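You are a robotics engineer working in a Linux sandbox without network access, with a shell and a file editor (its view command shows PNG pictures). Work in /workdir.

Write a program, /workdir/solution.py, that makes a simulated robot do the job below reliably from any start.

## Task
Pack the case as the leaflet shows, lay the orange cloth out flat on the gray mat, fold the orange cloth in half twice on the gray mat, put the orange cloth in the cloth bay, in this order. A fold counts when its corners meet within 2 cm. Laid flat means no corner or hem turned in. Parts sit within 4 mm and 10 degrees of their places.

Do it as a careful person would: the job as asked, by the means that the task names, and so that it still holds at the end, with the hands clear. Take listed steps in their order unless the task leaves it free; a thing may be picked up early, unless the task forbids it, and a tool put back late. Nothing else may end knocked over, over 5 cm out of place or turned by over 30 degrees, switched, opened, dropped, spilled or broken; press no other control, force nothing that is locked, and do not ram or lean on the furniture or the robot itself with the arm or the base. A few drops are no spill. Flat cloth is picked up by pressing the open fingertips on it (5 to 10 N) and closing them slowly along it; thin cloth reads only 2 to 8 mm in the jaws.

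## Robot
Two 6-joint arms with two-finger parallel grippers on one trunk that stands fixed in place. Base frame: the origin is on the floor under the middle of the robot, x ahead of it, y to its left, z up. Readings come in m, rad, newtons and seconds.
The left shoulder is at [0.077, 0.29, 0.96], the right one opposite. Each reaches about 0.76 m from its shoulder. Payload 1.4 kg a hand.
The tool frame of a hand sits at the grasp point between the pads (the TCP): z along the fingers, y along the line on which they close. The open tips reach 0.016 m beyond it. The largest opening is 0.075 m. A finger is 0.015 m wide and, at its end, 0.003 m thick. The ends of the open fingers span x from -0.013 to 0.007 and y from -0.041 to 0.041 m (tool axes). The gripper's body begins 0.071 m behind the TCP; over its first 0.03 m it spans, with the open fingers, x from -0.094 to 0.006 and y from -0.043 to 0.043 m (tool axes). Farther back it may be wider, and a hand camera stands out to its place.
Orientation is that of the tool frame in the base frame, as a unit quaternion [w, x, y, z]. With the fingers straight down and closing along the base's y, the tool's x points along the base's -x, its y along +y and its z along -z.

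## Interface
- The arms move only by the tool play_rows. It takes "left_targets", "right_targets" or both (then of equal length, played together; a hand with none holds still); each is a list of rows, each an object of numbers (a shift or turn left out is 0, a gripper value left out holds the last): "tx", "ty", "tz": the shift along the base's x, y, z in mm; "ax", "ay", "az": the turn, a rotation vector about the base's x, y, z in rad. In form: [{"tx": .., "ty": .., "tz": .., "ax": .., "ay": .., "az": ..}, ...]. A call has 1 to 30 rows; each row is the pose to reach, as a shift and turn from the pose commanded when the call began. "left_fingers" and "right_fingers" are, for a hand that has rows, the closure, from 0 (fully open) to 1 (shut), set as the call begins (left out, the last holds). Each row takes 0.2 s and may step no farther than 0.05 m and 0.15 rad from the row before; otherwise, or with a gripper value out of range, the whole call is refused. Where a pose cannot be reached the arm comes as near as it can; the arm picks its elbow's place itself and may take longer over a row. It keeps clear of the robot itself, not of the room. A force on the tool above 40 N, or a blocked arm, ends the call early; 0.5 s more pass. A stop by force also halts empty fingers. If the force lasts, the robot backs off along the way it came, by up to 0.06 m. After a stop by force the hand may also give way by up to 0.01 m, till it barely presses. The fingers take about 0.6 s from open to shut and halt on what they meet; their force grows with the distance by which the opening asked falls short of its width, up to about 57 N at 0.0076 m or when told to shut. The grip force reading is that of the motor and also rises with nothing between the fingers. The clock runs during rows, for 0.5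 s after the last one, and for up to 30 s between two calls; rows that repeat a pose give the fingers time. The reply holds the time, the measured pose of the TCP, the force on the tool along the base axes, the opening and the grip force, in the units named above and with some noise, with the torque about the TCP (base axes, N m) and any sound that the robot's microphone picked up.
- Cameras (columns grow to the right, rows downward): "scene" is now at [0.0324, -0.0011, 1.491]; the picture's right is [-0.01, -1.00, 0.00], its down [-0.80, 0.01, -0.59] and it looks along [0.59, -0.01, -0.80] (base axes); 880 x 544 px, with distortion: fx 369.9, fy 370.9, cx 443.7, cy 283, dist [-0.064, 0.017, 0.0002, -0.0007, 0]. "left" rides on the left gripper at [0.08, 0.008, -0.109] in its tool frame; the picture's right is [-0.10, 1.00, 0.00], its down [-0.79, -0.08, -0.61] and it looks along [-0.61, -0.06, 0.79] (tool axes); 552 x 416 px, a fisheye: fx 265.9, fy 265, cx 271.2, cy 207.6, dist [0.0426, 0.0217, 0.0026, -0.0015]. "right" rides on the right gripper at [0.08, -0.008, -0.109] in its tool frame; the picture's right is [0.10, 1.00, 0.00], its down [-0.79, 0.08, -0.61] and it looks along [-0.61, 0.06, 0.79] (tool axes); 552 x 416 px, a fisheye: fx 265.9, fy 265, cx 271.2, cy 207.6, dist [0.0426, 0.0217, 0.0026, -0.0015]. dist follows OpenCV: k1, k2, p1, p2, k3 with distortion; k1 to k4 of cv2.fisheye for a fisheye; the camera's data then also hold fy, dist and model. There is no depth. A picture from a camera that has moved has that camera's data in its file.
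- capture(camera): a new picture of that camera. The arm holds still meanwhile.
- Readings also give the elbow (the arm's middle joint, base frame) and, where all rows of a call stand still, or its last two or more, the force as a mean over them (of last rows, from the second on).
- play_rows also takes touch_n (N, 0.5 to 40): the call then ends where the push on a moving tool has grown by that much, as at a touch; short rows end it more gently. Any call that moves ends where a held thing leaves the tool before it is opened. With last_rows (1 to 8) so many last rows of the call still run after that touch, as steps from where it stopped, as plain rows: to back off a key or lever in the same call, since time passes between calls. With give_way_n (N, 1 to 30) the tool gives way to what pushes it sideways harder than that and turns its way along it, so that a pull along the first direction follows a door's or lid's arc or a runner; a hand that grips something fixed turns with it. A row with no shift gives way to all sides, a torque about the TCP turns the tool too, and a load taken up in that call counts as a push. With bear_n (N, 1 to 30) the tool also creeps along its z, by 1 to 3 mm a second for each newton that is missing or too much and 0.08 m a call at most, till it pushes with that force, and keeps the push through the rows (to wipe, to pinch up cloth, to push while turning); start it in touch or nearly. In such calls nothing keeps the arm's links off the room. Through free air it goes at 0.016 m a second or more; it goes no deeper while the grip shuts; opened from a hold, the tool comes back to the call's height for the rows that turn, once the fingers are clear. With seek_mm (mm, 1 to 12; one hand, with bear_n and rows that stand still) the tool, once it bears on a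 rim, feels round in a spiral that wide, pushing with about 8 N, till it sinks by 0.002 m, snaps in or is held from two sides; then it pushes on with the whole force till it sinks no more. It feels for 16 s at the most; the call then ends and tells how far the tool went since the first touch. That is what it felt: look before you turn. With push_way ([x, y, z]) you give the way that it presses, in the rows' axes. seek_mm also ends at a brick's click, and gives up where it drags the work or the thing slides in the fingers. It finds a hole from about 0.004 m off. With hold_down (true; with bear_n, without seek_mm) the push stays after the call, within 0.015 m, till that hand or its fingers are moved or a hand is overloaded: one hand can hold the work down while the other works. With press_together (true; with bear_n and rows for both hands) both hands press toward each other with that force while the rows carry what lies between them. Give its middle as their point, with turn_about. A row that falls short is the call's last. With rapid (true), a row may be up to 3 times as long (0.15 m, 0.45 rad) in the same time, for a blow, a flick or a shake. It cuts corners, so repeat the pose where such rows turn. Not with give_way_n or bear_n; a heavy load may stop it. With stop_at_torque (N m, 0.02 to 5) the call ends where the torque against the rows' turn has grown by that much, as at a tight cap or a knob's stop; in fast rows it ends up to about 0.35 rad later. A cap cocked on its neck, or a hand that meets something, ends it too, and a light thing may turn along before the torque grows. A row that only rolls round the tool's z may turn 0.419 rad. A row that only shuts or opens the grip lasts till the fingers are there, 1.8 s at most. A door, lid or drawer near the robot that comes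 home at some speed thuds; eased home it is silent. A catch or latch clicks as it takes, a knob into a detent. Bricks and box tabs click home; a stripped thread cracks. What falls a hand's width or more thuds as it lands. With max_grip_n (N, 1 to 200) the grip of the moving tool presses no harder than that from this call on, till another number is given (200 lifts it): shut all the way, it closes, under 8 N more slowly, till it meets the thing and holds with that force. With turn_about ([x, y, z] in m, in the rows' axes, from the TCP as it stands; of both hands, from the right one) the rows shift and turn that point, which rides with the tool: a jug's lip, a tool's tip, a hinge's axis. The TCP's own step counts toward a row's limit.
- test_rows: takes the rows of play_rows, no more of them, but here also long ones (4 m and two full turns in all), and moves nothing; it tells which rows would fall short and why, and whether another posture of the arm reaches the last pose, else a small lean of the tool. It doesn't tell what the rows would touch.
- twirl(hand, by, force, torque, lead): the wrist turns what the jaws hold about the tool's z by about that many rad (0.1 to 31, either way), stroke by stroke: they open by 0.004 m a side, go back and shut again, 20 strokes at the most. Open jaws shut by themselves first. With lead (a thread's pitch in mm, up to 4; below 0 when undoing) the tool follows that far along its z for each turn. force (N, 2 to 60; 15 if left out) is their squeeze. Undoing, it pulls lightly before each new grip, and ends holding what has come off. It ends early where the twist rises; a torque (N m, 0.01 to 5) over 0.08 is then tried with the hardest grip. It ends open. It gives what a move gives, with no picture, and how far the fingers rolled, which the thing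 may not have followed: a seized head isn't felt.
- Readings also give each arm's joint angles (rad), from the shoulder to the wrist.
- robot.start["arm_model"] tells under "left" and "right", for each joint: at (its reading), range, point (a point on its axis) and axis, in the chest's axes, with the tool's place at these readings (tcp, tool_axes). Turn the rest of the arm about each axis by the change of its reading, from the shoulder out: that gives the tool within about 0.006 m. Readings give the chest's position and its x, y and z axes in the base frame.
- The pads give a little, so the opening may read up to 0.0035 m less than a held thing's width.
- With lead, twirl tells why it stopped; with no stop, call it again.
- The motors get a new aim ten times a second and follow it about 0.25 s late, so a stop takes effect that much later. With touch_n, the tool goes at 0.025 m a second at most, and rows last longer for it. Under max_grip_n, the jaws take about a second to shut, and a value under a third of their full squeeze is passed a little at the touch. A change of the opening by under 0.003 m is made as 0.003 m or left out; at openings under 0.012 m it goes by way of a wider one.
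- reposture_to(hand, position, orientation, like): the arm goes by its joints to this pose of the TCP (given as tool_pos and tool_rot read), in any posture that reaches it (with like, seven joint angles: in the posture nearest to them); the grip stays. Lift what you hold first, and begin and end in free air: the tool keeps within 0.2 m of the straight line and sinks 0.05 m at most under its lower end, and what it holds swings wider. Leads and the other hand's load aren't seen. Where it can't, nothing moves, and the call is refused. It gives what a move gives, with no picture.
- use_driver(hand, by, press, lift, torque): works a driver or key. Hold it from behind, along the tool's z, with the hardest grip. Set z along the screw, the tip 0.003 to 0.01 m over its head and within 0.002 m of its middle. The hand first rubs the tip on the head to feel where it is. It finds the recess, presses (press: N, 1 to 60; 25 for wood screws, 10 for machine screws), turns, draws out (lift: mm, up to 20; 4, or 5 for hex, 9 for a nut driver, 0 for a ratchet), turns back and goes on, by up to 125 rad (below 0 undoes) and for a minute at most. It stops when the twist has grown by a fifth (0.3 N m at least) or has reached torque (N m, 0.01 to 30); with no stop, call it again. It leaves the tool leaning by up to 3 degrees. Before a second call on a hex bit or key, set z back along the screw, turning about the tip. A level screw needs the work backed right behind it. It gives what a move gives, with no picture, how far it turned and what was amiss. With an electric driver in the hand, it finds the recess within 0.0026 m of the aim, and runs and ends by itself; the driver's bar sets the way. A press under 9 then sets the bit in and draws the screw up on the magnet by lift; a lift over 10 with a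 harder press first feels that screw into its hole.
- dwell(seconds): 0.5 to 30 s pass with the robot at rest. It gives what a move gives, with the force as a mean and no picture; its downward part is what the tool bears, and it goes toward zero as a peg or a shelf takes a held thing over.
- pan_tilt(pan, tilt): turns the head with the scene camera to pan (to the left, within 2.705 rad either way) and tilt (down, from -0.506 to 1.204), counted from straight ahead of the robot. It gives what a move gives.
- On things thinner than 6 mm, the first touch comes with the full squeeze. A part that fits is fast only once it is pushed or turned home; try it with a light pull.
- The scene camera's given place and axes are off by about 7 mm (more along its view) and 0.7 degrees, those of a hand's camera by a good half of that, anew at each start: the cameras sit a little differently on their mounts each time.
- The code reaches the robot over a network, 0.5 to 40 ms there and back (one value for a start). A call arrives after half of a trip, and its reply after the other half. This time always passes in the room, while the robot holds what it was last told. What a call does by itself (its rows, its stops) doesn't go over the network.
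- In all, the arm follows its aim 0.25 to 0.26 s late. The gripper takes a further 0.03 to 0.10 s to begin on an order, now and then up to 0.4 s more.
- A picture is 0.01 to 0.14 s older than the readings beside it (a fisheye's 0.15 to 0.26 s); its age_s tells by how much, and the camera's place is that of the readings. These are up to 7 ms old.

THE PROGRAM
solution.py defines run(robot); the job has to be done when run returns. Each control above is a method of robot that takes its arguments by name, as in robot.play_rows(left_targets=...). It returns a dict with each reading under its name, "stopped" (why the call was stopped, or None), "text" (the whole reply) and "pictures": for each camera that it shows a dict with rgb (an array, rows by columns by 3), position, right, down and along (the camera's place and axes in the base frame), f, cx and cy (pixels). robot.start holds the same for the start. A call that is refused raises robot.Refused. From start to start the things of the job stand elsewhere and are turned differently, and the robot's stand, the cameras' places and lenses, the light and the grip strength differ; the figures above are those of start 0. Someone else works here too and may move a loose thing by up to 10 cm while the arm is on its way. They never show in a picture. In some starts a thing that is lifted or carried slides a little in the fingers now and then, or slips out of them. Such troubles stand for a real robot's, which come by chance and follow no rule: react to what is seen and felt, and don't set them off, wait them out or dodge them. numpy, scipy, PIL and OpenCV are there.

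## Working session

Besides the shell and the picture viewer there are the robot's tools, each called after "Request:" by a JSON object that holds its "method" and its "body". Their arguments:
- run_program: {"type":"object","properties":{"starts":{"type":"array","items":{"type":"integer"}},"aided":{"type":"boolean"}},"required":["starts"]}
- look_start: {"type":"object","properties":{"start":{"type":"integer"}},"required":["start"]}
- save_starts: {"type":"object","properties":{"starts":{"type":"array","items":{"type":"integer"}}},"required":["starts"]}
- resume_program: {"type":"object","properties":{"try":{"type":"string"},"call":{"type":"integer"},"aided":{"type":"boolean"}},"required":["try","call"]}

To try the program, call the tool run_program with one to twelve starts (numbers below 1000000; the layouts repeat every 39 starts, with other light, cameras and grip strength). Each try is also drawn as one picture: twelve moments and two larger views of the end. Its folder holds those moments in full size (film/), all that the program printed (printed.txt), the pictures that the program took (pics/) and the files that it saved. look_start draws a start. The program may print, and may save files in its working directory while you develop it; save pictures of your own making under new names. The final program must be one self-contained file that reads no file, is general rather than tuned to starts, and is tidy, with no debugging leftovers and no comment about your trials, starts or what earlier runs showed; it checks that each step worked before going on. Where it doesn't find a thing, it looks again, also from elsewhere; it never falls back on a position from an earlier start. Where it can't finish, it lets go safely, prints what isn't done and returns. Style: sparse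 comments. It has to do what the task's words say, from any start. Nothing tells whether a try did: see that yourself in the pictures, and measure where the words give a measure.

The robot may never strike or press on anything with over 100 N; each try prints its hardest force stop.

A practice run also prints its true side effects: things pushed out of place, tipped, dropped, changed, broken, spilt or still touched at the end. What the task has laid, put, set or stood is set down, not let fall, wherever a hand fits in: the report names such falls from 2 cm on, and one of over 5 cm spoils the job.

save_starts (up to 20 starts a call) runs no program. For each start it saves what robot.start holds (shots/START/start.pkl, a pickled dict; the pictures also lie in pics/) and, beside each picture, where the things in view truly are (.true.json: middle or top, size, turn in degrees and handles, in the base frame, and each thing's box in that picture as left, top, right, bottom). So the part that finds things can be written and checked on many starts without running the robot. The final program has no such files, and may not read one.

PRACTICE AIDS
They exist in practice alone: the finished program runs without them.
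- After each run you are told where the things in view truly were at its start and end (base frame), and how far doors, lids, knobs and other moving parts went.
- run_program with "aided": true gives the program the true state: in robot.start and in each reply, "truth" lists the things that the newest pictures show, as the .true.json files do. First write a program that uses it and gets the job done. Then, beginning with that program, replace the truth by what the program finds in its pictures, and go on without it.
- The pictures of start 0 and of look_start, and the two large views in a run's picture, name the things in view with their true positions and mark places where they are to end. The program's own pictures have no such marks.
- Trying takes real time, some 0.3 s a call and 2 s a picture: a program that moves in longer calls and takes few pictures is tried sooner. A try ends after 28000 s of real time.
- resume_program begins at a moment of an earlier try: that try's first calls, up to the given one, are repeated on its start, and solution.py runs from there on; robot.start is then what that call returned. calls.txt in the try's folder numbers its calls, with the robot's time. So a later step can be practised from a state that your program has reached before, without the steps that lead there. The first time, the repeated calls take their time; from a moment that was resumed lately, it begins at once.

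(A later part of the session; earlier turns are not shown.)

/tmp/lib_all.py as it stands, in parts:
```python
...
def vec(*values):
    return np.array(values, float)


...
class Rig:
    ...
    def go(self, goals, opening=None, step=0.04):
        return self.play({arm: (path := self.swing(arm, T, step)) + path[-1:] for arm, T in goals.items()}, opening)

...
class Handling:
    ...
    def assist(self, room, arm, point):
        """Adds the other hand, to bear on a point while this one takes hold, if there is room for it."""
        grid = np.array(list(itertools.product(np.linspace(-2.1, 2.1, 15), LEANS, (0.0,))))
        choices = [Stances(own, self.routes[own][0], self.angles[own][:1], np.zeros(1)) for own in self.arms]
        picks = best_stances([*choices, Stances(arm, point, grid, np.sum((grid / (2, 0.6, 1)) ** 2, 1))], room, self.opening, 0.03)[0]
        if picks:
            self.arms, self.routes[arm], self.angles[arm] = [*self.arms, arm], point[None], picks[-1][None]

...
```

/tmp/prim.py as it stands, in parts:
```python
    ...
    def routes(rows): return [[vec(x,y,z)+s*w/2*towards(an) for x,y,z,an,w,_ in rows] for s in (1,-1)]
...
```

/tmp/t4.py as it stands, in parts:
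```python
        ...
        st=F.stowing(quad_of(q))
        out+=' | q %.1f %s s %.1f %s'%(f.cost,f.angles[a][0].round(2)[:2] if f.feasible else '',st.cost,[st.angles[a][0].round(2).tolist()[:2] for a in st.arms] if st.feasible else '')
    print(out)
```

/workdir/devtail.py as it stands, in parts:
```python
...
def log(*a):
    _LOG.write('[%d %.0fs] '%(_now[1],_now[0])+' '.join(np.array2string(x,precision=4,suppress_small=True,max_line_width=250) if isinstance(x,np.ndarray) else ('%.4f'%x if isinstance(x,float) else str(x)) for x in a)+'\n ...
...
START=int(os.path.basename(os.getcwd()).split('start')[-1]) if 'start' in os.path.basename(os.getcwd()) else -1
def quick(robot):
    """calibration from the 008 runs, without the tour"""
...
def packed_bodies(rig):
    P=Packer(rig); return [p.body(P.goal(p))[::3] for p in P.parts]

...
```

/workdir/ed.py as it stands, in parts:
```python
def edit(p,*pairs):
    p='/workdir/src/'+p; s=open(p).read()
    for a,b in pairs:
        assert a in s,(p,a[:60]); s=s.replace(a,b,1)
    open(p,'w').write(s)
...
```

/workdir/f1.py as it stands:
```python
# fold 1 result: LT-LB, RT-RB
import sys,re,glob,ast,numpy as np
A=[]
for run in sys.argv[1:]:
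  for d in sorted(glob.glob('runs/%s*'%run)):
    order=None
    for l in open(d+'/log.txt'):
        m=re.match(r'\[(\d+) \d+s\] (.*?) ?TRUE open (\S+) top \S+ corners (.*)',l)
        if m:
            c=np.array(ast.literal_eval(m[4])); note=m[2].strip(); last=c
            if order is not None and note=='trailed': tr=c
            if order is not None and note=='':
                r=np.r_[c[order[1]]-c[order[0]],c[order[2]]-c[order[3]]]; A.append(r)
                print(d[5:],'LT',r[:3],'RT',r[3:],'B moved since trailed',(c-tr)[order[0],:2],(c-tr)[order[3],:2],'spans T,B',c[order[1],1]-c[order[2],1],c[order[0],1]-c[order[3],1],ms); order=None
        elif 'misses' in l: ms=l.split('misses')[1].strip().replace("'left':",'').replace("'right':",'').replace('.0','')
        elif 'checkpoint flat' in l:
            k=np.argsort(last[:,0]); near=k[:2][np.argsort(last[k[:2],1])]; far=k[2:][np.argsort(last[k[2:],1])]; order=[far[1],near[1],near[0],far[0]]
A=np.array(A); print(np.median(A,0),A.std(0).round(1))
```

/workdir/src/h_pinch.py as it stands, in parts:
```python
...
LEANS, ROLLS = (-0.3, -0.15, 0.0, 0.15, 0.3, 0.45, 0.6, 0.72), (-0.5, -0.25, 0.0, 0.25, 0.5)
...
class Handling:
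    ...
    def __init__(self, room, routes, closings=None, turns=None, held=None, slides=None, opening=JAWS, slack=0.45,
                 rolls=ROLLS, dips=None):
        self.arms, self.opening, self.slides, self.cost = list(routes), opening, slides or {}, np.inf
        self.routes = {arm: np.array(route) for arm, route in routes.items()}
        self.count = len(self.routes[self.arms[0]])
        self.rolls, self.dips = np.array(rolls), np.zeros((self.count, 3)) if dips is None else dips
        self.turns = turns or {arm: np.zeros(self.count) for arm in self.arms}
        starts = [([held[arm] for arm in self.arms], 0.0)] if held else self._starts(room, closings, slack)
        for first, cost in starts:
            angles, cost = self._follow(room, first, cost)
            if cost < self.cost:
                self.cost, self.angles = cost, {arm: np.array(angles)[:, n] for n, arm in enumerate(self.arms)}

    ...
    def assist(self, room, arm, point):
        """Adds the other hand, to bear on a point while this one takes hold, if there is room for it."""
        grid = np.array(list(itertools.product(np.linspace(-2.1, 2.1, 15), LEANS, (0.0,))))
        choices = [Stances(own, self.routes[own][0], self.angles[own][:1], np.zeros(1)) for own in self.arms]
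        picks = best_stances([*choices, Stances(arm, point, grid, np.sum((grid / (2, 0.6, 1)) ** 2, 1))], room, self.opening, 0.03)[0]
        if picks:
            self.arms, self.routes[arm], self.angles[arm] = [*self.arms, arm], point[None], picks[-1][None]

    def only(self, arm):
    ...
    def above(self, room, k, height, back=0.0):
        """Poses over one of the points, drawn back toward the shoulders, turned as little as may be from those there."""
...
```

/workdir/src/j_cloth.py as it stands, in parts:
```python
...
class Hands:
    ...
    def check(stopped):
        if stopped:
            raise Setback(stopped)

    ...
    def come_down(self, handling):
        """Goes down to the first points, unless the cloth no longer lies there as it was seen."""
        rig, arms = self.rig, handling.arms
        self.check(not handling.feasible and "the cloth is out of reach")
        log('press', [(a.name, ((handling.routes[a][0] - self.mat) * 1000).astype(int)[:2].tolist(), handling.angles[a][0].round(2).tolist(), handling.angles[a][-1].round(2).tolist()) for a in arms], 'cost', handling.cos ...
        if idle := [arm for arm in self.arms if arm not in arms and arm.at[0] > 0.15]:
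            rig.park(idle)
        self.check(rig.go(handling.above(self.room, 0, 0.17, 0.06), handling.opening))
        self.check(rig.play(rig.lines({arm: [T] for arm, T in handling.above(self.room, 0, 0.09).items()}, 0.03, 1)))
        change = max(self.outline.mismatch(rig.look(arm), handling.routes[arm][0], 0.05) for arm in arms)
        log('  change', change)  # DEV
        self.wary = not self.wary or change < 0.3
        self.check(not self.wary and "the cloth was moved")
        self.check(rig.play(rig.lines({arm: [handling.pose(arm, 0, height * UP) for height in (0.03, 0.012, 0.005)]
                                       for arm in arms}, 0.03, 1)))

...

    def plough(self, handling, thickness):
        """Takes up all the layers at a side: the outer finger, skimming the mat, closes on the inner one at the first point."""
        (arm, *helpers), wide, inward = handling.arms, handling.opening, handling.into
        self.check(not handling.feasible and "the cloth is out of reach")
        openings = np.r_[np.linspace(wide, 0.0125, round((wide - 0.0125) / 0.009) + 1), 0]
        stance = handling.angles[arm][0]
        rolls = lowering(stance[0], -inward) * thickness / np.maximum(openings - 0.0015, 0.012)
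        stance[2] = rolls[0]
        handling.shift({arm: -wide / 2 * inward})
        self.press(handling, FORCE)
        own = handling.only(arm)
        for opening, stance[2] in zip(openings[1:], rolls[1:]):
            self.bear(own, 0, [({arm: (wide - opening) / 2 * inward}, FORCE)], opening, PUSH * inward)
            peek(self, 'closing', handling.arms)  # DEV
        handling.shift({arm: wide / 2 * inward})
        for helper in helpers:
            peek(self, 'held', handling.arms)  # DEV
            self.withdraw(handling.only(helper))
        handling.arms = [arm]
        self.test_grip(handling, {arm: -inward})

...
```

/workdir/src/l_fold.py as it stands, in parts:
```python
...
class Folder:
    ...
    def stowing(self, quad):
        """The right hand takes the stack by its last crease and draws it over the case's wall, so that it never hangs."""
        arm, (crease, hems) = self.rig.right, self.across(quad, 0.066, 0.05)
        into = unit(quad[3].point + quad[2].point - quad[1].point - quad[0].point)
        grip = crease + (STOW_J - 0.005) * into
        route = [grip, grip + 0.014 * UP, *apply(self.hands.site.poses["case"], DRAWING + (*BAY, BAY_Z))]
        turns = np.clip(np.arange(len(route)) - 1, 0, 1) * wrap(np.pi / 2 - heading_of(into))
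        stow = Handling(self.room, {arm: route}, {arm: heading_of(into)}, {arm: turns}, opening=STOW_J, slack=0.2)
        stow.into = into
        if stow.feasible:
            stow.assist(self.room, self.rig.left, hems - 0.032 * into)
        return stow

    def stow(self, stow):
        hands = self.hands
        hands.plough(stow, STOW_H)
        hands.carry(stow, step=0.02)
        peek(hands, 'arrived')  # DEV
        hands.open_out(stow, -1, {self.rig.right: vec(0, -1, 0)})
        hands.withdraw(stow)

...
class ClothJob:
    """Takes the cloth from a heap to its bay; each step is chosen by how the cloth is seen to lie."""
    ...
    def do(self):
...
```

```bash
cd /workdir && cat > e_tmp.py <<'EOF'
from ed import *
edit('h_pinch.py',
("grid = np.array(list(itertools.product(np.linspace(-2.1, 2.1, 15), LEANS, (0.0,))))","grid = np.array(list(itertools.product(np.linspace(-0.9, 0.9, 7), LEANS, arm.side * vec(0.45, 0.6))))"),
("np.sum((grid / (2, 0.6, 1)) ** 2, 1))], room, self.opening, 0.03)[0]","np.sum(grid ** 2, 1))], room, self.opening, 0.03)[0]"),
("            self.arms, self.routes[arm], self.angles[arm] = [*self.arms, arm], point[None], picks[-1][None]\n",
 "            self.arms, self.helpers = [*self.arms, arm], [arm]\n            self.routes[arm], self.angles[arm] = point[None], picks[-1][None]\n"),
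("        self.count = len(self.routes[self.arms[0]])\n","        self.count, self.helpers = len(self.routes[self.arms[0]]), []\n"))
edit('j_cloth.py',
("        (arm, *helpers), wide, inward = handling.arms, handling.opening, handling.into\n","        arm, wide, inward = handling.arms[0], handling.opening, handling.into\n"),
("        for helper in helpers:\n","        for helper in handling.helpers:\n"),
("        self.check(rig.go(handling.above(self.room, 0, 0.17, 0.06), handling.opening))\n",
 "        self.check(rig.go(handling.above(self.room, 0, 0.17, 0.06), {arm: handling.opening * (arm not in handling.helpers) for arm in arms}))\n"))
EOF
python3 e_tmp.py; sed -i "s/round(2).tolist()\[:2\] for a in st.arms/round(2).tolist() for a in st.arms/" /tmp/t4.py; ./py.sh /tmp/t4.py 2>&1 | cut -c1-260
```

```text
0.345 -0.01 h 0.2 x 0.285 y 0.035 | q 0.0 [-0.01  0.  ] s 0.0 [[0.0, 0.0, 0.0], [0.6, -0.3, 0.6]] | q 0.0 [-0.01  0.  ] s 0.0 [[0.0, 0.0, 0.0], [0.6, -0.3, 0.6]]
0.345 0.04 h 0.2 x 0.285 y 0.070 | q 0.0 [-0.01  0.  ] s 0.0 [[0.0, 0.0, 0.0], [0.6, -0.3, 0.6]] | q 0.0 [-0.01  0.  ] s 0.1 [[0.0, 0.15, 0.0], [0.3, -0.3, 0.6]]
0.345 0.14 h 0.2 x 0.285 y 0.090 | q 0.0 [-0.01  0.  ] s 0.1 [[0.0, 0.15, 0.0], [0.3, -0.3, 0.6]] | q 0.0 [-0.01  0.  ] s 0.2 [[0.0, 0.3, 0.0], [0.6, -0.3, 0.6]]
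0.345 0.19 h 0.2 x 0.285 y 0.140 | q 0.0 [-0.01  0.  ] s 0.3 [[0.0, 0.3, 0.0], [0.6, -0.3, 0.6]] | q 0.0 [-0.01  0.  ] s 0.6 [[0.0, 0.6, 0.0], [0.3, -0.3, 0.6]]
0.395 0.09 h 0.2 x 0.285 y 0.070 | q 0.0 [-0.01  0.  ] s 0.0 [[0.0, 0.0, 0.0], [0.6, -0.3, 0.6]] | q 0.0 [-0.01  0.  ] s 0.1 [[0.0, 0.15, 0.0], [0.3, -0.3, 0.6]]
0.395 0.14 h 0.2 x 0.285 y 0.090 | q 0.0 [-0.01  0.  ] s 0.1 [[0.0, 0.15, 0.0], [0.3, -0.3, 0.6]] | q 0.0 [-0.01  0.  ] s 0.2 [[0.0, 0.3, 0.0], [0.6, -0.3, 0.6]]
0.395 0.19 h 0.2 x 0.285 y 0.140 | q 0.0 [-0.01  0.  ] s 0.3 [[0.0, 0.3, 0.0], [0.6, -0.3, 0.6]] | q 0.0 [-0.01  0.  ] s 0.6 [[0.0, 0.6, 0.0], [0.3, -0.3, 0.6]]
0.445 0.09 h 0.2 x 0.290 y 0.070 | q 0.0 [-0.01  0.  ] s 0.1 [[0.0, 0.0, 0.0], [0.6, -0.3, 0.6]] | q 0.0 [-0.01  0.  ] s 0.1 [[0.0, 0.15, 0.0], [0.3, -0.3, 0.6]]
0.445 0.14 h 0.2 x 0.290 y 0.090 | q 0.0 [-0.01  0.  ] s 0.1 [[0.0, 0.15, 0.0], [0.3, -0.3, 0.6]] | q 0.0 [-0.01  0.  ] s 0.2 [[0.0, 0.3, 0.0], [0.6, -0.3, 0.6]]
```

```bash
cd /workdir && cat > e_tmp.py <<'EOF'
from ed import *
edit('j_cloth.py',
('''    def plough(self, handling, thickness):
        """Takes up all the layers at a side: the outer finger, skimming the mat, closes on the inner one at the first point."""
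''','''    def plough(self, handling, thickness, pinned=None):
        """Takes up all the layers at a side: the outer finger, skimming the mat, closes on the inner one at the first point.

        If a point is to be pinned, the other hand bears on it meanwhile, so that the layers don't slide on each other."""
'''),
('''        stance[2] = rolls[0]
''','''        stance[2] = rolls[0]
        if pinned is not None:
            handling.assist(self.room, next(other for other in self.arms if other is not arm), pinned)
'''))
edit('l_fold.py',
('''        stow.into = into
        if stow.feasible:
            stow.assist(self.room, self.rig.left, hems - 0.032 * into)
''','''        stow.into, stow.corner = into, hems - 0.032 * into
'''),
("hands.plough(stow, STOW_H)","hands.plough(stow, STOW_H, stow.corner)"))
EOF
python3 e_tmp.py; cat > /tmp/x.py <<'EOF'
PICS=('arrived','shut','held')
LIMIT=480
INSPECT=True
def experiment(robot):
    global STOW_H
    STOW_H=(0.005,0.0035)[START%2]
    rig=quick(robot); ClothJob(rig,packed_bodies(rig)).do(); log('DONE')
EOF
./mk.sh /tmp/x.py
```

```text
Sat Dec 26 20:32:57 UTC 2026
```

Request:
{"method": "run_program", "body": {"starts": [15,16,17,18,20,21,22,23,24,26,27,29], "aided": true}}

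```text
start 15: the program ran to its end; ended at 355 s after 205 calls; force stops 0; side effects: none; picture: runs/044_start15/film.png
truly, at the start (base frame, m): splicing block middle [0.488, -0.519, 0.755], turned -82.0 degrees; leader roll middle [0.292, -0.405, 0.757], turned -110.0 degrees; leader roll middle [0.277, -0.332, 0.757], turned -90.0 degrees; splicing roll middle [0.382, -0.423, 0.757], turned 76.0 degrees; head brush middle [0.442, -0.478, 0.775], turned 1.0 degrees; oil bottle middle [0.482, -0.41, 0.786], turned 18.0 degrees; head cleaner bottle middle [0.394, -0.328, 0.787], turned 145.0 degrees; swab tube middle [0.534, -0.385, 0.788], turned 112.0 degrees; orange cloth middle [0.442, 0.168, 0.754], its own corners [[0.425, 0.264, 0.741], [0.451, 0.187, 0.74], [0.512, 0.07, 0.741], [0.343, 0.125, 0.741]], 29% lying open; gray mat top [0.395, 0.14, 0.74], turned -90.0 degrees; cloth bay top [0.458, -0.182, 0.753], turned -90.0 degrees; tape care case middle [0.395, -0.182, 0.774], turned -90.0 degrees; case board middle [0.395, -0.26, 0.744], turned -90.0 degrees; case leaflet middle [0.716, 0.026, 0.873], turned -83.0 degrees
truly, at the end (base frame, m): splicing block middle [0.488, -0.519, 0.755], turned -82.0 degrees; leader roll middle [0.292, -0.405, 0.757], turned -110.0 degrees; leader roll middle [0.277, -0.332, 0.757], turned -90.0 degrees; splicing roll middle [0.382, -0.423, 0.757], turned 76.0 degrees; head brush middle [0.442, -0.478, 0.775], turned 1.0 degrees; oil bottle middle [0.482, -0.41, 0.786], turned 18.0 degrees; head cleaner bottle middle [0.394, -0.328, 0.787], turned 145.0 degrees; swab tube middle [0.534, -0.385, 0.788], turned 112.0 degrees; orange cloth middle [0.447, -0.189, 0.757], its own corners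 [[0.383, -0.127, 0.758], [0.378, -0.133, 0.756], [0.376, -0.134, 0.756], [0.384, -0.129, 0.761]], 25% lying open; gray mat top [0.395, 0.14, 0.74], turned -90.0 degrees; cloth bay top [0.458, -0.182, 0.753], turned -90.0 degrees

start 16: the program ran to its end; ended at 331 s after 186 calls; force stops 0; side effects: none; picture: runs/044_start16/film.png
truly, at the start (base frame, m): splicing block middle [0.354, -0.624, 0.755], turned -175.0 degrees; leader roll middle [0.249, -0.43, 0.757], turned -28.0 degrees; leader roll middle [0.241, -0.622, 0.748], turned -51.0 degrees; splicing roll middle [0.438, -0.456, 0.757], turned -17.0 degrees; head brush middle [0.339, -0.488, 0.784], turned -178.0 degrees; oil bottle middle [0.492, -0.501, 0.786], turned 15.0 degrees; head cleaner bottle middle [0.202, -0.531, 0.787], turned 65.0 degrees; swab tube middle [0.332, -0.424, 0.788], turned 91.0 degrees; orange cloth middle [0.33, 0.064, 0.756], its own corners [[0.32, 0.173, 0.741], [0.332, 0.087, 0.741], [0.395, -0.019, 0.741], [0.25, 0.055, 0.741]], 27% lying open; gray mat top [0.345, 0.04, 0.74], turned -90.0 degrees; cloth bay top [0.408, -0.282, 0.753], turned -90.0 degrees; case board middle [0.345, -0.36, 0.744], turned -90.0 degrees; tape care case middle [0.345, -0.282, 0.774], turned -90.0 degrees; case leaflet middle [0.673, -0.115, 0.873], turned -101.0 degrees
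truly, at the end (base frame, m): splicing block middle [0.354, -0.624, 0.755], turned -175.0 degrees; leader roll middle [0.249, -0.43, 0.757], turned -28.0 degrees; leader roll middle [0.241, -0.622, 0.748], turned -51.0 degrees; splicing roll middle [0.438, -0.456, 0.757], turned -17.0 degrees; head brush middle [0.339, -0.488, 0.784], turned -178.0 degrees; oil bottle middle [0.492, -0.501, 0.786], turned 15.0 degrees; head cleaner bottle middle [0.202, -0.531, 0.787], turned 65.0 degrees; swab tube middle [0.332, -0.424, 0.788], turned 91.0 degrees; orange cloth middle [0.401, -0.275, 0.756], its own corners [[0.336, -0.208, 0.754], [0.336, -0.223, 0.757], [0.339, -0.21, 0.761], [0.339, -0.211, 0.755]], 25% lying open; gray mat top [0.345, 0.04, 0.74], turned -90.0 degrees; cloth bay top [0.408, -0.282, 0.753], turned -90.0 degrees; case board middle [0.345, -0.36, 0.744], turned -90.0 degrees; tape care case middle [0.345, -0.282, 0.774], turned -90.0 degrees

start 17: the program ran to its end; ended at 369 s after 207 calls; force stops 0; side effects: none; picture: runs/044_start17/film.png
truly, at the start (base frame, m): splicing block middle [0.241, -0.449, 0.764], turned 127.0 degrees; leader roll middle [0.319, -0.551, 0.748], turned 98.0 degrees; leader roll middle [0.5, -0.585, 0.748], turned 32.0 degrees; splicing roll middle [0.369, -0.425, 0.757], turned -111.0 degrees; head brush middle [0.253, -0.362, 0.784], turned 28.0 degrees; oil bottle middle [0.464, -0.425, 0.786], turned 149.0 degrees; head cleaner bottle middle [0.529, -0.484, 0.787], turned -89.0 degrees; swab tube middle [0.386, -0.569, 0.779], turned -44.0 degrees; orange cloth middle [0.378, 0.122, 0.756], its own corners [[0.378, 0.223, 0.741], [0.396, 0.15, 0.741], [0.427, 0.018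, 0.741], [0.296, 0.11, 0.741]], 25% lying open; gray mat top [0.395, 0.09, 0.74], turned -90.0 degrees; cloth bay top [0.458, -0.232, 0.753], turned -90.0 degrees; case board middle [0.395, -0.31, 0.744], turned -90.0 degrees; tape care case middle [0.395, -0.232, 0.774], turned -90.0 degrees
truly, at the end (base frame, m): splicing block middle [0.241, -0.449, 0.764], turned 127.0 degrees; leader roll middle [0.319, -0.551, 0.748], turned 98.0 degrees; leader roll middle [0.5, -0.585, 0.748], turned 32.0 degrees; splicing roll middle [0.369, -0.425, 0.757], turned -111.0 degrees; head brush middle [0.253, -0.362, 0.784], turned 28.0 degrees; oil bottle middle [0.464, -0.425, 0.786], turned 149.0 degrees; head cleaner bottle middle [0.529, -0.484, 0.787], turned -89.0 degrees; swab tube middle [0.386, -0.569, 0.779], turned -44.0 degrees; orange cloth middle [0.454, -0.218, 0.757], its own corners [[0.392, -0.15, 0.754], [0.387, -0.175, 0.754], [0.392, -0.148, 0.758], [0.397, -0.15, 0.756]], 26% lying open; gray mat top [0.395, 0.09, 0.74], turned -90.0 degrees; cloth bay top [0.458, -0.232, 0.753], turned -90.0 degrees; case board middle [0.395, -0.31, 0.744], turned -90.0 degrees

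start 18: the program ran to its end; ended at 418 s after 239 calls; force stops 0; side effects: none; picture: runs/044_start18/film.png
truly, at the start (base frame, m): splicing block middle [0.246, -0.475, 0.764], turned -25.0 degrees; leader roll middle [0.306, -0.398, 0.757], turned 9.0 degrees; leader roll middle [0.342, -0.572, 0.748], turned -170.0 degrees; splicing roll middle [0.367, -0.46, 0.757], turned -90.0 degrees; head brush middle [0.452, -0.548, 0.775], turned -160.0 degrees; oil bottle middle [0.247, -0.378, 0.786], turned 134.0 degrees; head cleaner bottle middle [0.535, -0.382, 0.787], turned -177.0 degrees; swab tube middle [0.393, -0.368, 0.788], turned -36.0 degrees; orange cloth middle [0.347, 0.144, 0.754], its own corners [[0.343, 0.265, 0.742], [0.369, 0.183, 0.741], [0.433, 0.067, 0.741], [0.288, 0.12, 0.741]], 25% lying open; gray mat top [0.395, 0.09, 0.74], turned -90.0 degrees; cloth bay top [0.458, -0.232, 0.753], turned -90.0 degrees; case board middle [0.395, -0.31, 0.744], turned -90.0 degrees; tape care case middle [0.395, -0.232, 0.774], turned -90.0 degrees
truly, at the end (base frame, m): splicing block middle [0.246, -0.475, 0.764], turned -25.0 degrees; leader roll middle [0.306, -0.398, 0.757], turned 9.0 degrees; leader roll middle [0.342, -0.572, 0.748], turned -170.0 degrees; splicing roll middle [0.367, -0.46, 0.757], turned -90.0 degrees; head brush middle [0.452, -0.548, 0.775], turned -160.0 degrees; oil bottle middle [0.247, -0.378, 0.786], turned 134.0 degrees; head cleaner bottle middle [0.535, -0.382, 0.787], turned -177.0 degrees; swab tube middle [0.393, -0.368, 0.788], turned -36.0 degrees; orange cloth middle [0.454, -0.227, 0.757], its own corners [[0.383, -0.164, 0.756], [0.394, -0.162, 0.755], [0.39, -0.173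, 0.761], [0.398, -0.161, 0.76]], 26% lying open; gray mat top [0.395, 0.09, 0.74], turned -90.0 degrees; cloth bay top [0.458, -0.232, 0.753], turned -90.0 degrees; case board middle [0.395, -0.31, 0.744], turned -90.0 degrees

start 20: the program ran to its end; ended at 427 s after 243 calls; force stops 0; side effects: none; picture: runs/044_start20/film.png
truly, at the start (base frame, m): splicing block middle [0.248, -0.452, 0.764], turned 127.0 degrees; leader roll middle [0.402, -0.576, 0.748], turned 122.0 degrees; leader roll middle [0.277, -0.382, 0.757], turned -90.0 degrees; splicing roll middle [0.349, -0.413, 0.757], turned -79.0 degrees; head brush middle [0.272, -0.53, 0.775], turned -15.0 degrees; oil bottle middle [0.326, -0.544, 0.777], turned 62.0 degrees; head cleaner bottle middle [0.46, -0.435, 0.787], turned -165.0 degrees; swab tube middle [0.529, -0.531, 0.779], turned -98.0 degrees; orange cloth middle [0.443, 0.157, 0.761], its own corners [[0.422, 0.254, 0.741], [0.458, 0.192, 0.741], [0.488, 0.131, 0.757], [0.385, 0.194, 0.741]], 26% lying open; gray mat top [0.395, 0.09, 0.74], turned -90.0 degrees; cloth bay top [0.458, -0.232, 0.753], turned -90.0 degrees; case board middle [0.395, -0.31, 0.744], turned -90.0 degrees; tape care case middle [0.395, -0.232, 0.774], turned -90.0 degrees
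truly, at the end (base frame, m): splicing block middle [0.248, -0.452, 0.764], turned 127.0 degrees; leader roll middle [0.402, -0.576, 0.748], turned 122.0 degrees; leader roll middle [0.277, -0.382, 0.757], turned -90.0 degrees; splicing roll middle [0.349, -0.413, 0.757], turned -79.0 degrees; head brush middle [0.272, -0.53, 0.775], turned -15.0 degrees; oil bottle middle [0.326, -0.544, 0.777], turned 62.0 degrees; head cleaner bottle middle [0.46, -0.435, 0.787], turned -165.0 degrees; swab tube middle [0.529, -0.531, 0.779], turned -98.0 degrees; orange cloth middle [0.457, -0.225, 0.757], its own corners [[0.394, -0.149, 0.756], [0.402, -0.178, 0.762], [0.413, -0.15, 0.766], [0.395, -0.158, 0.76]], 26% lying open; gray mat top [0.395, 0.09, 0.74], turned -90.0 degrees; cloth bay top [0.458, -0.232, 0.753], turned -90.0 degrees

start 21: the program ran to its end; ended at 402 s after 232 calls; force stops 0; side effects: none; picture: runs/044_start21/film.png
truly, at the start (base frame, m): splicing block middle [0.381, -0.435, 0.764], turned -15.0 degrees; leader roll middle [0.278, -0.555, 0.748], turned -169.0 degrees; leader roll middle [0.285, -0.44, 0.757], turned 101.0 degrees; splicing roll middle [0.348, -0.376, 0.757], turned 5.0 degrees; head brush middle [0.503, -0.529, 0.775], turned 167.0 degrees; oil bottle middle [0.432, -0.382, 0.786], turned -59.0 degrees; head cleaner bottle middle [0.539, -0.405, 0.787], turned 87.0 degrees; swab tube middle [0.533, -0.465, 0.788], turned -11.0 degrees; orange cloth middle [0.332, 0.175, 0.757], its own corners [[0.332, 0.271, 0.741], [0.346, 0.19, 0.74], [0.401, 0.099, 0.759], [0.252, 0.187, 0.741]], 28% lying open; gray mat top [0.395, 0.09, 0.74], turned -90.0 degrees; cloth bay top [0.458, -0.232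, 0.753], turned -90.0 degrees; case board middle [0.395, -0.31, 0.744], turned -90.0 degrees; tape care case middle [0.395, -0.232, 0.774], turned -90.0 degrees; case leaflet middle [0.694, 0.019, 0.873], turned -96.0 degrees
truly, at the end (base frame, m): splicing block middle [0.381, -0.435, 0.764], turned -15.0 degrees; leader roll middle [0.278, -0.555, 0.748], turned -169.0 degrees; leader roll middle [0.285, -0.44, 0.757], turned 101.0 degrees; splicing roll middle [0.348, -0.376, 0.757], turned 5.0 degrees; head brush middle [0.503, -0.529, 0.775], turned 167.0 degrees; oil bottle middle [0.432, -0.382, 0.786], turned -59.0 degrees; head cleaner bottle middle [0.539, -0.405, 0.787], turned 87.0 degrees; swab tube middle [0.533, -0.465, 0.788], turned -11.0 degrees; orange cloth middle [0.457, -0.218, 0.757], its own corners [[0.397, -0.145, 0.754], [0.393, -0.172, 0.755], [0.393, -0.153, 0.756], [0.403, -0.146, 0.756]], 27% lying open; gray mat top [0.395, 0.09, 0.74], turned -90.0 degrees; cloth bay top [0.458, -0.232, 0.753], turned -90.0 degrees
Trying again: the cloth was not pinched
Trying again: the cloth was not pinched

start 22: the program ran to its end; ended at 536 s after 304 calls; force stops 0; side effects: none; picture: runs/044_start22/film.png
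truly, at the start (base frame, m): splicing block middle [0.251, -0.552, 0.755], turned -180.0 degrees; leader roll middle [0.486, -0.441, 0.757], turned -49.0 degrees; leader roll middle [0.244, -0.376, 0.757], turned 101.0 degrees; splicing roll middle [0.436, -0.574, 0.748], turned -167.0 degrees; head brush middle [0.429, -0.432, 0.784], turned 91.0 degrees; oil bottle middle [0.409, -0.482, 0.786], turned -178.0 degrees; head cleaner bottle middle [0.535, -0.546, 0.778], turned 117.0 degrees; swab tube middle [0.297, -0.454, 0.788], turned -99.0 degrees; orange cloth middle [0.303, 0.179, 0.756], its own corners [[0.297, 0.29, 0.741], [0.319, 0.201, 0.741], [0.378, 0.099, 0.741], [0.197, 0.15, 0.741]], 30% lying open; gray mat top [0.395, 0.09, 0.74], turned -90.0 degrees; cloth bay top [0.458, -0.232, 0.753], turned -90.0 degrees; case board middle [0.395, -0.31, 0.744], turned -90.0 degrees; tape care case middle [0.395, -0.232, 0.774], turned -90.0 degrees
truly, at the end (base frame, m): splicing block middle [0.251, -0.552, 0.755], turned -180.0 degrees; leader roll middle [0.486, -0.441, 0.757], turned -49.0 degrees; leader roll middle [0.244, -0.376, 0.757], turned 101.0 degrees; splicing roll middle [0.436, -0.574, 0.748], turned -167.0 degrees; head brush middle [0.429, -0.432, 0.784], turned 91.0 degrees; oil bottle middle [0.409, -0.482, 0.786], turned -178.0 degrees; head cleaner bottle middle [0.535, -0.546, 0.778], turned 117.0 degrees; swab tube middle [0.297, -0.454, 0.788], turned -99.0 degrees; orange cloth middle [0.35, 0.07, 0.743], its own corners [[0.234, 0.183, 0.742], [0.278, -0.068, 0.756], [0.387, -0.058, 0.742], [0.335, 0.197, 0.742]], 63% lying open; gray mat top [0.395, 0.09, 0.74], turned -90.0 degrees; cloth bay top [0.458, -0.232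, 0.753], turned -90.0 degrees; tape care case middle [0.395, -0.232, 0.774], turned -90.0 degrees; case board middle [0.395, -0.31, 0.744], turned -90.0 degrees; case leaflet middle [0.712, -0.039, 0.873], turned -94.0 degrees

start 23: the program ran to its end; ended at 501 s after 287 calls; force stops 0; side effects: none; picture: runs/044_start23/film.png
truly, at the start (base frame, m): splicing block middle [0.231, -0.41, 0.764], turned 0.0 degrees; leader roll middle [0.236, -0.339, 0.757], turned 160.0 degrees; leader roll middle [0.425, -0.524, 0.748], turned 20.0 degrees; splicing roll middle [0.301, -0.507, 0.748], turned -20.0 degrees; head brush middle [0.221, -0.482, 0.775], turned 44.0 degrees; oil bottle middle [0.36, -0.512, 0.777], turned -11.0 degrees; head cleaner bottle middle [0.375, -0.377, 0.787], turned -147.0 degrees; swab tube middle [0.435, -0.426, 0.788], turned 115.0 degrees; orange cloth middle [0.342, 0.218, 0.754], its own corners [[0.35, 0.327, 0.741], [0.374, 0.254, 0.741], [0.393, 0.123, 0.741], [0.279, 0.221, 0.741]], 24% lying open; gray mat top [0.345, 0.14, 0.74], turned -90.0 degrees; cloth bay top [0.408, -0.182, 0.753], turned -90.0 degrees; tape care case middle [0.345, -0.182, 0.774], turned -90.0 degrees; case board middle [0.345, -0.26, 0.744], turned -90.0 degrees; case leaflet middle [0.681, 0.066, 0.873], turned -87.0 degrees; blue t-shirt middle [0.635, -0.446, 0.775], its own corners (two of the hem, then the upper outer ends) [[0.63, -0.527, 0.742], [0.612, -0.451, 0.741], [0.733, -0.43, 0.741], [0.562, -0.507, 0.743]], the middle of its top edge [0.688, -0.354, 0.742], 17% lying open
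truly, at the end (base frame, m): splicing block middle [0.231, -0.41, 0.764], turned 0.0 degrees; leader roll middle [0.236, -0.339, 0.757], turned 160.0 degrees; leader roll middle [0.425, -0.524, 0.748], turned 20.0 degrees; splicing roll middle [0.301, -0.507, 0.748], turned -20.0 degrees; head brush middle [0.221, -0.482, 0.775], turned 44.0 degrees; oil bottle middle [0.36, -0.512, 0.777], turned -11.0 degrees; head cleaner bottle middle [0.375, -0.377, 0.787], turned -147.0 degrees; swab tube middle [0.435, -0.426, 0.788], turned 115.0 degrees; orange cloth middle [0.404, -0.179, 0.757], its own corners [[0.341, -0.118, 0.754], [0.341, -0.121, 0.759], [0.341, -0.114, 0.757], [0.339, -0.117, 0.756]], 25% lying open; gray mat top [0.345, 0.14, 0.74], turned -90.0 degrees; cloth bay top [0.408, -0.182, 0.753], turned -90.0 degrees; case board middle [0.345, -0.26, 0.744], turned -90.0 degrees

start 24: the program ran to its end; ended at 497 s after 295 calls; force stops 0; side effects: none; picture: runs/044_start24/film.png
truly, at the start (base frame, m): splicing block middle [0.252, -0.469, 0.764], turned 133.0 degrees; leader roll middle [0.43, -0.57, 0.748], turned 77.0 degrees; leader roll middle [0.277, -0.382, 0.757], turned -90.0 degrees; splicing roll middle [0.424, -0.447, 0.757], turned 123.0 degrees; head brush middle [0.491, -0.547, 0.775], turned -144.0 degrees; oil bottle middle [0.257, -0.555, 0.777], turned 120.0 degrees; head cleaner bottle middle [0.507, -0.402, 0.787], turned 82.0 degrees; swab tube middle [0.537, -0.477, 0.788], turned 36.0 degrees; orange cloth middle [0.338, 0.117, 0.755], its own corners [[0.313, 0.206, 0.741], [0.346, 0.133, 0.74], [0.412, 0.049, 0.741], [0.249, 0.07, 0.741]], 27% lying open; gray mat top [0.395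, 0.09, 0.74], turned -90.0 degrees; cloth bay top [0.458, -0.232, 0.753], turned -90.0 degrees; case board middle [0.395, -0.31, 0.744], turned -90.0 degrees; tape care case middle [0.395, -0.232, 0.774], turned -90.0 degrees
truly, at the end (base frame, m): splicing block middle [0.252, -0.469, 0.764], turned 133.0 degrees; leader roll middle [0.43, -0.57, 0.748], turned 77.0 degrees; leader roll middle [0.277, -0.382, 0.757], turned -90.0 degrees; splicing roll middle [0.424, -0.447, 0.757], turned 123.0 degrees; head brush middle [0.491, -0.547, 0.775], turned -144.0 degrees; oil bottle middle [0.257, -0.555, 0.777], turned 120.0 degrees; head cleaner bottle middle [0.507, -0.402, 0.787], turned 82.0 degrees; swab tube middle [0.537, -0.477, 0.788], turned 36.0 degrees; orange cloth middle [0.455, -0.224, 0.756], its own corners [[0.387, -0.162, 0.76], [0.4, -0.165, 0.766], [0.399, -0.155, 0.763], [0.39, -0.161, 0.758]], 26% lying open; gray mat top [0.395, 0.09, 0.74], turned -90.0 degrees; cloth bay top [0.458, -0.232, 0.753], turned -90.0 degrees; case board middle [0.395, -0.31, 0.744], turned -90.0 degrees

start 26: the program ran to its end; ended at 550 s after 300 calls; force stops 0; side effects: none; picture: runs/044_start26/film.png
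truly, at the start (base frame, m): splicing block middle [0.332, -0.42, 0.764], turned 86.0 degrees; leader roll middle [0.374, -0.331, 0.757], turned -29.0 degrees; leader roll middle [0.226, -0.343, 0.757], turned -93.0 degrees; splicing roll middle [0.38, -0.512, 0.748], turned 46.0 degrees; head brush middle [0.298, -0.501, 0.775], turned 148.0 degrees; oil bottle middle [0.279, -0.411, 0.786], turned 115.0 degrees; head cleaner bottle middle [0.413, -0.407, 0.787], turned -105.0 degrees; swab tube middle [0.463, -0.516, 0.779], turned -63.0 degrees; orange cloth middle [0.34, 0.251, 0.754], its own corners [[0.338, 0.357, 0.741], [0.358, 0.292, 0.741], [0.414, 0.142, 0.741], [0.261, 0.253, 0.741]], 30% lying open; gray mat top [0.345, 0.14, 0.74], turned -90.0 degrees; cloth bay top [0.408, -0.182, 0.753], turned -90.0 degrees; case board middle [0.345, -0.26, 0.744], turned -90.0 degrees; tape care case middle [0.345, -0.182, 0.774], turned -90.0 degrees; blue t-shirt middle [0.635, -0.446, 0.775], its own corners (two of the hem, then the upper outer ends) [[0.63, -0.527, 0.742], [0.612, -0.451, 0.741], [0.733, -0.43, 0.741], [0.562, -0.507, 0.743]], the middle of its top edge [0.688, -0.354, 0.742], 17% lying open
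truly, at the end (base frame, m): splicing block middle [0.332, -0.42, 0.764], turned 86.0 degrees; leader roll middle [0.374, -0.331, 0.757], turned -29.0 degrees; leader roll middle [0.226, -0.343, 0.757], turned -93.0 degrees; splicing roll middle [0.38, -0.512, 0.748], turned 46.0 degrees; head brush middle [0.298, -0.501, 0.775], turned 148.0 degrees; oil bottle middle [0.279, -0.411, 0.786], turned 115.0 degrees; head cleaner bottle middle [0.413, -0.407, 0.787], turned -105.0 degrees; swab tube middle [0.463, -0.516, 0.779], turned -63.0 degrees; orange cloth middle [0.311, 0.042, 0.743], its own corners [[0.453, -0.065, 0.741], [0.242, -0.005, 0.741], [0.174, 0.146, 0.741], [0.407, 0.187, 0.742]], 83% lying open; gray mat top [0.345, 0.14, 0.74], turned -90.0 degrees; cloth bay top [0.408, -0.182, 0.753], turned -90.0 degrees; tape care case middle [0.345, -0.182, 0.774], turned -90.0 degrees; case board middle [0.345, -0.26, 0.744], turned -90.0 degrees; case leaflet middle [0.682, -0.031, 0.873], turned -92.0 degrees
The fold is not true; starting over.
The fold is not true; starting over.

start 27: the program ran to its end; ended at 552 s after 319 calls; force stops 0; side effects: none; picture: runs/044_start27/film.png
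truly, at the start (base frame, m): splicing block middle [0.241, -0.544, 0.764], turned 96.0 degrees; leader roll middle [0.195, -0.442, 0.757], turned -101.0 degrees; leader roll middle [0.399, -0.443, 0.757], turned 73.0 degrees; splicing roll middle [0.452, -0.63, 0.748], turned -32.0 degrees; head brush middle [0.397, -0.63, 0.775], turned 9.0 degrees; oil bottle middle [0.307, -0.567, 0.777], turned -60.0 degrees; head cleaner bottle middle [0.367, -0.524, 0.787], turned -35.0 degrees; swab tube middle [0.302, -0.496, 0.788], turned -49.0 degrees; orange cloth middle [0.302, 0.17, 0.756], its own corners [[0.308, 0.279, 0.741], [0.33, 0.205, 0.741], [0.374, 0.064, 0.741], [0.234, 0.176, 0.741]], 28% lying open; gray mat top [0.345, 0.04, 0.74], turned -90.0 degrees; cloth bay top [0.408, -0.282, 0.753], turned -90.0 degrees; tape care case middle [0.345, -0.282, 0.774], turned -90.0 degrees; case board middle [0.345, -0.36, 0.744], turned -90.0 degrees; case leaflet middle [0.68, -0.024, 0.873], turned -98.0 degrees
truly, at the end (base frame, m): splicing block middle [0.241, -0.544, 0.764], turned 96.0 degrees; leader roll middle [0.195, -0.442, 0.757], turned -101.0 degrees; leader roll middle [0.399, -0.443, 0.757], turned 73.0 degrees; splicing roll middle [0.452, -0.63, 0.748], turned -32.0 degrees; head brush middle [0.397, -0.63, 0.775], turned 9.0 degrees; oil bottle middle [0.307, -0.567, 0.777], turned -60.0 degrees; head cleaner bottle middle [0.367, -0.524, 0.787], turned -35.0 degrees; swab tube middle [0.302, -0.496, 0.788], turned -49.0 degrees; orange cloth middle [0.335, 0.07, 0.744], its own corners [[0.277, -0.062, 0.741], [0.273, 0.199, 0.745], [0.267, 0.198, 0.746], [0.274, -0.061, 0.741]], 48% lying open; gray mat top [0.345, 0.04, 0.74],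 turned -90.0 degrees; cloth bay top [0.408, -0.282, 0.753], turned -90.0 degrees; tape care case middle [0.345, -0.282, 0.774], turned -90.0 degrees; case board middle [0.345, -0.36, 0.744], turned -90.0 degrees; case leaflet middle [0.68, -0.024, 0.873], turned -98.0 degrees
The fold is not true; starting over.

start 29: the program ran to its end; ended at 345 s after 195 calls; force stops 0; side effects: none; picture: runs/044_start29/film.png
truly, at the start (base frame, m): splicing block middle [0.205, -0.552, 0.755], turned -131.0 degrees; leader roll middle [0.221, -0.405, 0.757], turned 178.0 degrees; leader roll middle [0.396, -0.559, 0.748], turned 62.0 degrees; splicing roll middle [0.292, -0.438, 0.757], turned -128.0 degrees; head brush middle [0.282, -0.53, 0.775], turned 28.0 degrees; oil bottle middle [0.496, -0.559, 0.777], turned -17.0 degrees; head cleaner bottle middle [0.471, -0.425, 0.787], turned 134.0 degrees; swab tube middle [0.393, -0.44, 0.788], turned -20.0 degrees; orange cloth middle [0.309, 0.142, 0.756], its own corners [[0.295, 0.245, 0.741], [0.309, 0.16, 0.74], [0.37, 0.058, 0.741], [0.231, 0.142, 0.741]], 27% lying open; gray mat top [0.345, 0.09, 0.74], turned -90.0 degrees; cloth bay top [0.408, -0.232, 0.753], turned -90.0 degrees; case board middle [0.345, -0.31, 0.744], turned -90.0 degrees; tape care case middle [0.345, -0.232, 0.774], turned -90.0 degrees; case leaflet middle [0.652, 0.039, 0.873], turned -99.0 degrees
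truly, at the end (base frame, m): splicing block middle [0.205, -0.552, 0.755], turned -131.0 degrees; leader roll middle [0.221, -0.405, 0.757], turned 178.0 degrees; leader roll middle [0.396, -0.559, 0.748], turned 62.0 degrees; splicing roll middle [0.292, -0.438, 0.757], turned -128.0 degrees; head brush middle [0.282, -0.53, 0.775], turned 28.0 degrees; oil bottle middle [0.496, -0.559, 0.777], turned -17.0 degrees; head cleaner bottle middle [0.471, -0.425, 0.787], turned 134.0 degrees; swab tube middle [0.393, -0.44, 0.788], turned -20.0 degrees; orange cloth middle [0.408, -0.223, 0.756], its own corners [[0.351, -0.152, 0.754], [0.345, -0.166, 0.754], [0.347, -0.151, 0.756], [0.355, -0.154, 0.756]], 27% lying open; gray mat top [0.345, 0.09, 0.74], turned -90.0 degrees; cloth bay top [0.408, -0.232, 0.753], turned -90.0 degrees; case board middle [0.345, -0.31, 0.744], turned -90.0 degrees; tape care case middle [0.345, -0.232, 0.774], turned -90.0 degrees
```

```bash
cd /workdir; python3 rel.py 044 | cut -c1-420; python3 f1.py 044
```

```text
044_start15  {2.3@52} | top 3,1,1 7,-119,114 12,-126,120 [174] | arr 4,2,0 20,-28,39 26,-34,43 [60] | - 3,1,-1 8,14,-1 8,12,2 [16] L138 135 126 139 | hel 3,1,0 9,13,-1 6,10,2 [15] | shu 3,2,0 8,14,-1 5,11,2 [16] | arr 3,1,0 8,8,2 8,5,5 [11] | bay 2,1,0 7,7,2 8,5,5 [10]
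044_start16  {3.1@10} | top 7,-3,1 14,-89,99 16,-95,107 [143] | arr 4,-2,1 6,-8,23 15,-26,35 [46] | - 4,-2,2 2,2,9 -1,-10,2 [14] L139 132 128 131 | hel 4,-2,2 3,3,9 0,-8,3 [12] | shu 4,-2,2 2,2,8 -1,-10,3 [13] | arr 3,-3,1 3,-2,7 1,-15,3 [15] | bay 3,-3,1 3,-2,7 0,-15,3 [15]
044_start17  {3.4@10} | top 9,0,0 22,-72,108 18,-101,106 [147] | arr 8,0,1 7,5,18 18,-16,33 [40] | - 8,0,1 3,2,3 3,-10,2 [12] L136 132 131 132 | hel 7,0,2 1,0,4 2,-12,3 [13] | shu 7,0,2 0,0,3 1,-14,3 [15] | arr 5,0,2 0,2,3 -4,-21,0 [23] | bay 5,0,2 0,2,4 -5,-25,0 [27]
044_start18  {2.6@19} | top -6,-3,1 8,-123,116 1,-130,105 [169] | arr -8,-2,2 10,-13,37 6,-41,25 [48] | - -9,-2,2 3,6,6 -3,-3,10 [14] L137 133 134 128 | hel -9,-1,2 4,7,5 -2,-5,7 [15] | shu -9,-2,2 3,6,6 -2,-5,7 [14] | arr -10,-2,1 4,1,7 -4,-12,8 [15] | bay -11,-2,1 4,1,5 -4,-11,6 [15]
044_start20  {2.8@5} | top 10,-1,-5 22,-104,108 22,-118,101 [158] | arr 10,2,-2 31,-7,29 33,-10,17 [43] | - 5,2,3 23,23,6 17,-8,5 [33] L135 130 128 125 | hel 6,3,3 23,23,5 16,-8,7 [32] | shu 5,3,2 22,23,4 13,-8,5 [32] | arr 1,-10,4 18,-2,10 10,-31,7 [33] | bay 1,-9,4 19,-1,10 8,-29,6 [30]
044_start21  {2.2@51} | top 7,-4,0 31,-64,90 13,-107,109 [153] | arr 7,-1,2 -1,-6,8 14,-14,17 [26] | - 7,-2,1 -2,-11,2 2,-18,3 [18] L135 132 132 134 | hel 7,-1,1 -2,-10,2 3,-18,4 [18] | shu 6,-2,1 -3,-11,2 1,-19,3 [19] | arr 6,0,2 -4,-7,2 -4,-24,1 [26] | bay 6,-1,2 -4,-8,2 -4,-27,1 [27]
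044_start23  {3.1@15} | top -1,1,1 3,-106,105 7,-107,106 [150] | arr -1,2,4 10,-13,41 12,-16,37 [44] | - -2,2,1 -1,13,2 0,8,6 [13] L137 133 130 135 | hel -2,2,1 -1,13,2 4,6,6 [13] | shu -2,3,1 -2,13,2 2,6,7 [13] | arr -3,1,2 0,5,3 0,-2,5 [7] | bay -2,1,2 0,4,3 0,-3,5 [7]
044_start24  {2.6@52} | top 6,0,-5 4,-106,105 8,-119,90 [152] | arr 4,1,-4 12,-14,26 20,-17,27 [39] | - 4,1,-2 8,12,4 7,5,10 [14] L136 128 124 141 | hel 3,0,-2 7,10,4 7,0,7 [12] | shu 3,1,-2 8,11,4 7,0,8 [14] | arr 4,1,-2 13,8,3 14,-3,6 [15] | bay 3,1,-2 12,7,3 13,-3,6 [14]
044_start26  {2.6@56} | top 7,-1,1 29,-130,114 38,-127,108 [175] | arr 6,0,1 22,-41,35 32,-41,26 [58] | - 5,0,1 -4,25,0 4,26,5 [26] L141 145 123 141 BAD L128 271 123 262 {2.3@57} | top -2,2,1 25,-130,106 11,-124,108 [170] | arr -4,3,1 24,-41,22 14,-33,26 [56] | - -4,2,1 6,19,11 2,3,10 [22] L138 127 118 144 BAD
044_start27  {2.5@25} | top 6,-4,1 9,-94,99 35,-127,73 [150] | arr 4,-1,1 5,-2,28 25,-47,24 [58] | - 3,0,1 -2,13,3 -2,8,10 [14] L137 143 121 133 BAD
044_start29  {2.9@6} | top 7,-4,1 4,-98,98 9,-99,102 [142] | arr 6,-3,2 1,-12,34 11,-27,34 [44] | - 5,-3,2 -4,4,2 -2,-7,2 [11] L135 136 128 131 | hel 5,-2,2 -3,5,2 0,-6,3 [11] | shu 5,-2,2 -4,4,2 -2,-7,2 [11] | arr 4,-3,2 -4,0,2 -6,-14,0 [15] | bay 4,-2,2 -4,1,2 -6,-14,0 [15]
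044_start15 LT [3 0 0] RT [7 1 2] B moved since trailed [-10   0] [-22   2] spans T,B 260 261 { [2, 2],  [-5, -3]}
044_start16 LT [ 8 -2  1] RT [ 3 -5 -1] B moved since trailed [-22   0] [-16   0] spans T,B 264 261 { [-15, 6],  [-8, 3]}
044_start17 LT [10  0  0] RT [ 3 -4 -1] B moved since trailed [-27  -1] [-10  -1] spans T,B 262 258 { [-13, 5],  [-3, 3]}
044_start18 LT [-6 -2  2] RT [9 4 2] B moved since trailed [-8 -3] [-25  -3] spans T,B 255 261 { [-2, -17],  [10, -20]}
044_start20 LT [ 9  0 -5] RT [14 -7  0] B moved since trailed [-19   0] [-23   2] spans T,B 265 258 { [-9, -6],  [-8, -7]}
044_start21 LT [ 7 -4  0] RT [ 8 -3 -1] B moved since trailed [-23   1] [-17  -1] spans T,B 260 261 { [-12, 7],  [-7, 5]}
044_start23 LT [-1  2  1] RT [ 0 -2  1] B moved since trailed [-17  -3] [-14  -2] spans T,B 264 260 { [-16, -3],  [-7, -9]}
044_start24 LT [ 6 -1 -5] RT [ 2 -1  1] B moved since trailed [-12   2] [-17   2] spans T,B 264 264 { [-4, 6],  [-9, 0]}
044_start26 LT [ 7 -1  1] RT [-7  1  0] B moved since trailed [-19  -1] [-6 -1] spans T,B 260 262 { [-11, 5],  [-4, 4]}
044_start26 LT [-2  2  1] RT [ 3 -4  2] B moved since trailed [-13  -1] [-18   0] spans T,B 262 256 { [-7, -4],  [-5, -3]}
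044_start27 LT [ 6 -4  1] RT [ 5 -4  0] B moved since trailed [-22   0] [-11   1] spans T,B 260 260 { [-10, 4],  [-8, 4]}
044_start29 LT [ 7 -4  1] RT [ 4 -3  0] B moved since trailed [-23   1] [-15  -1] spans T,B 262 263 { [-11, 7],  [-10, 4]}
[ 6.5 -1.   1.   3.5 -3.   0. ] [4.8 2.  2.2 5.  2.9 1.1]
```

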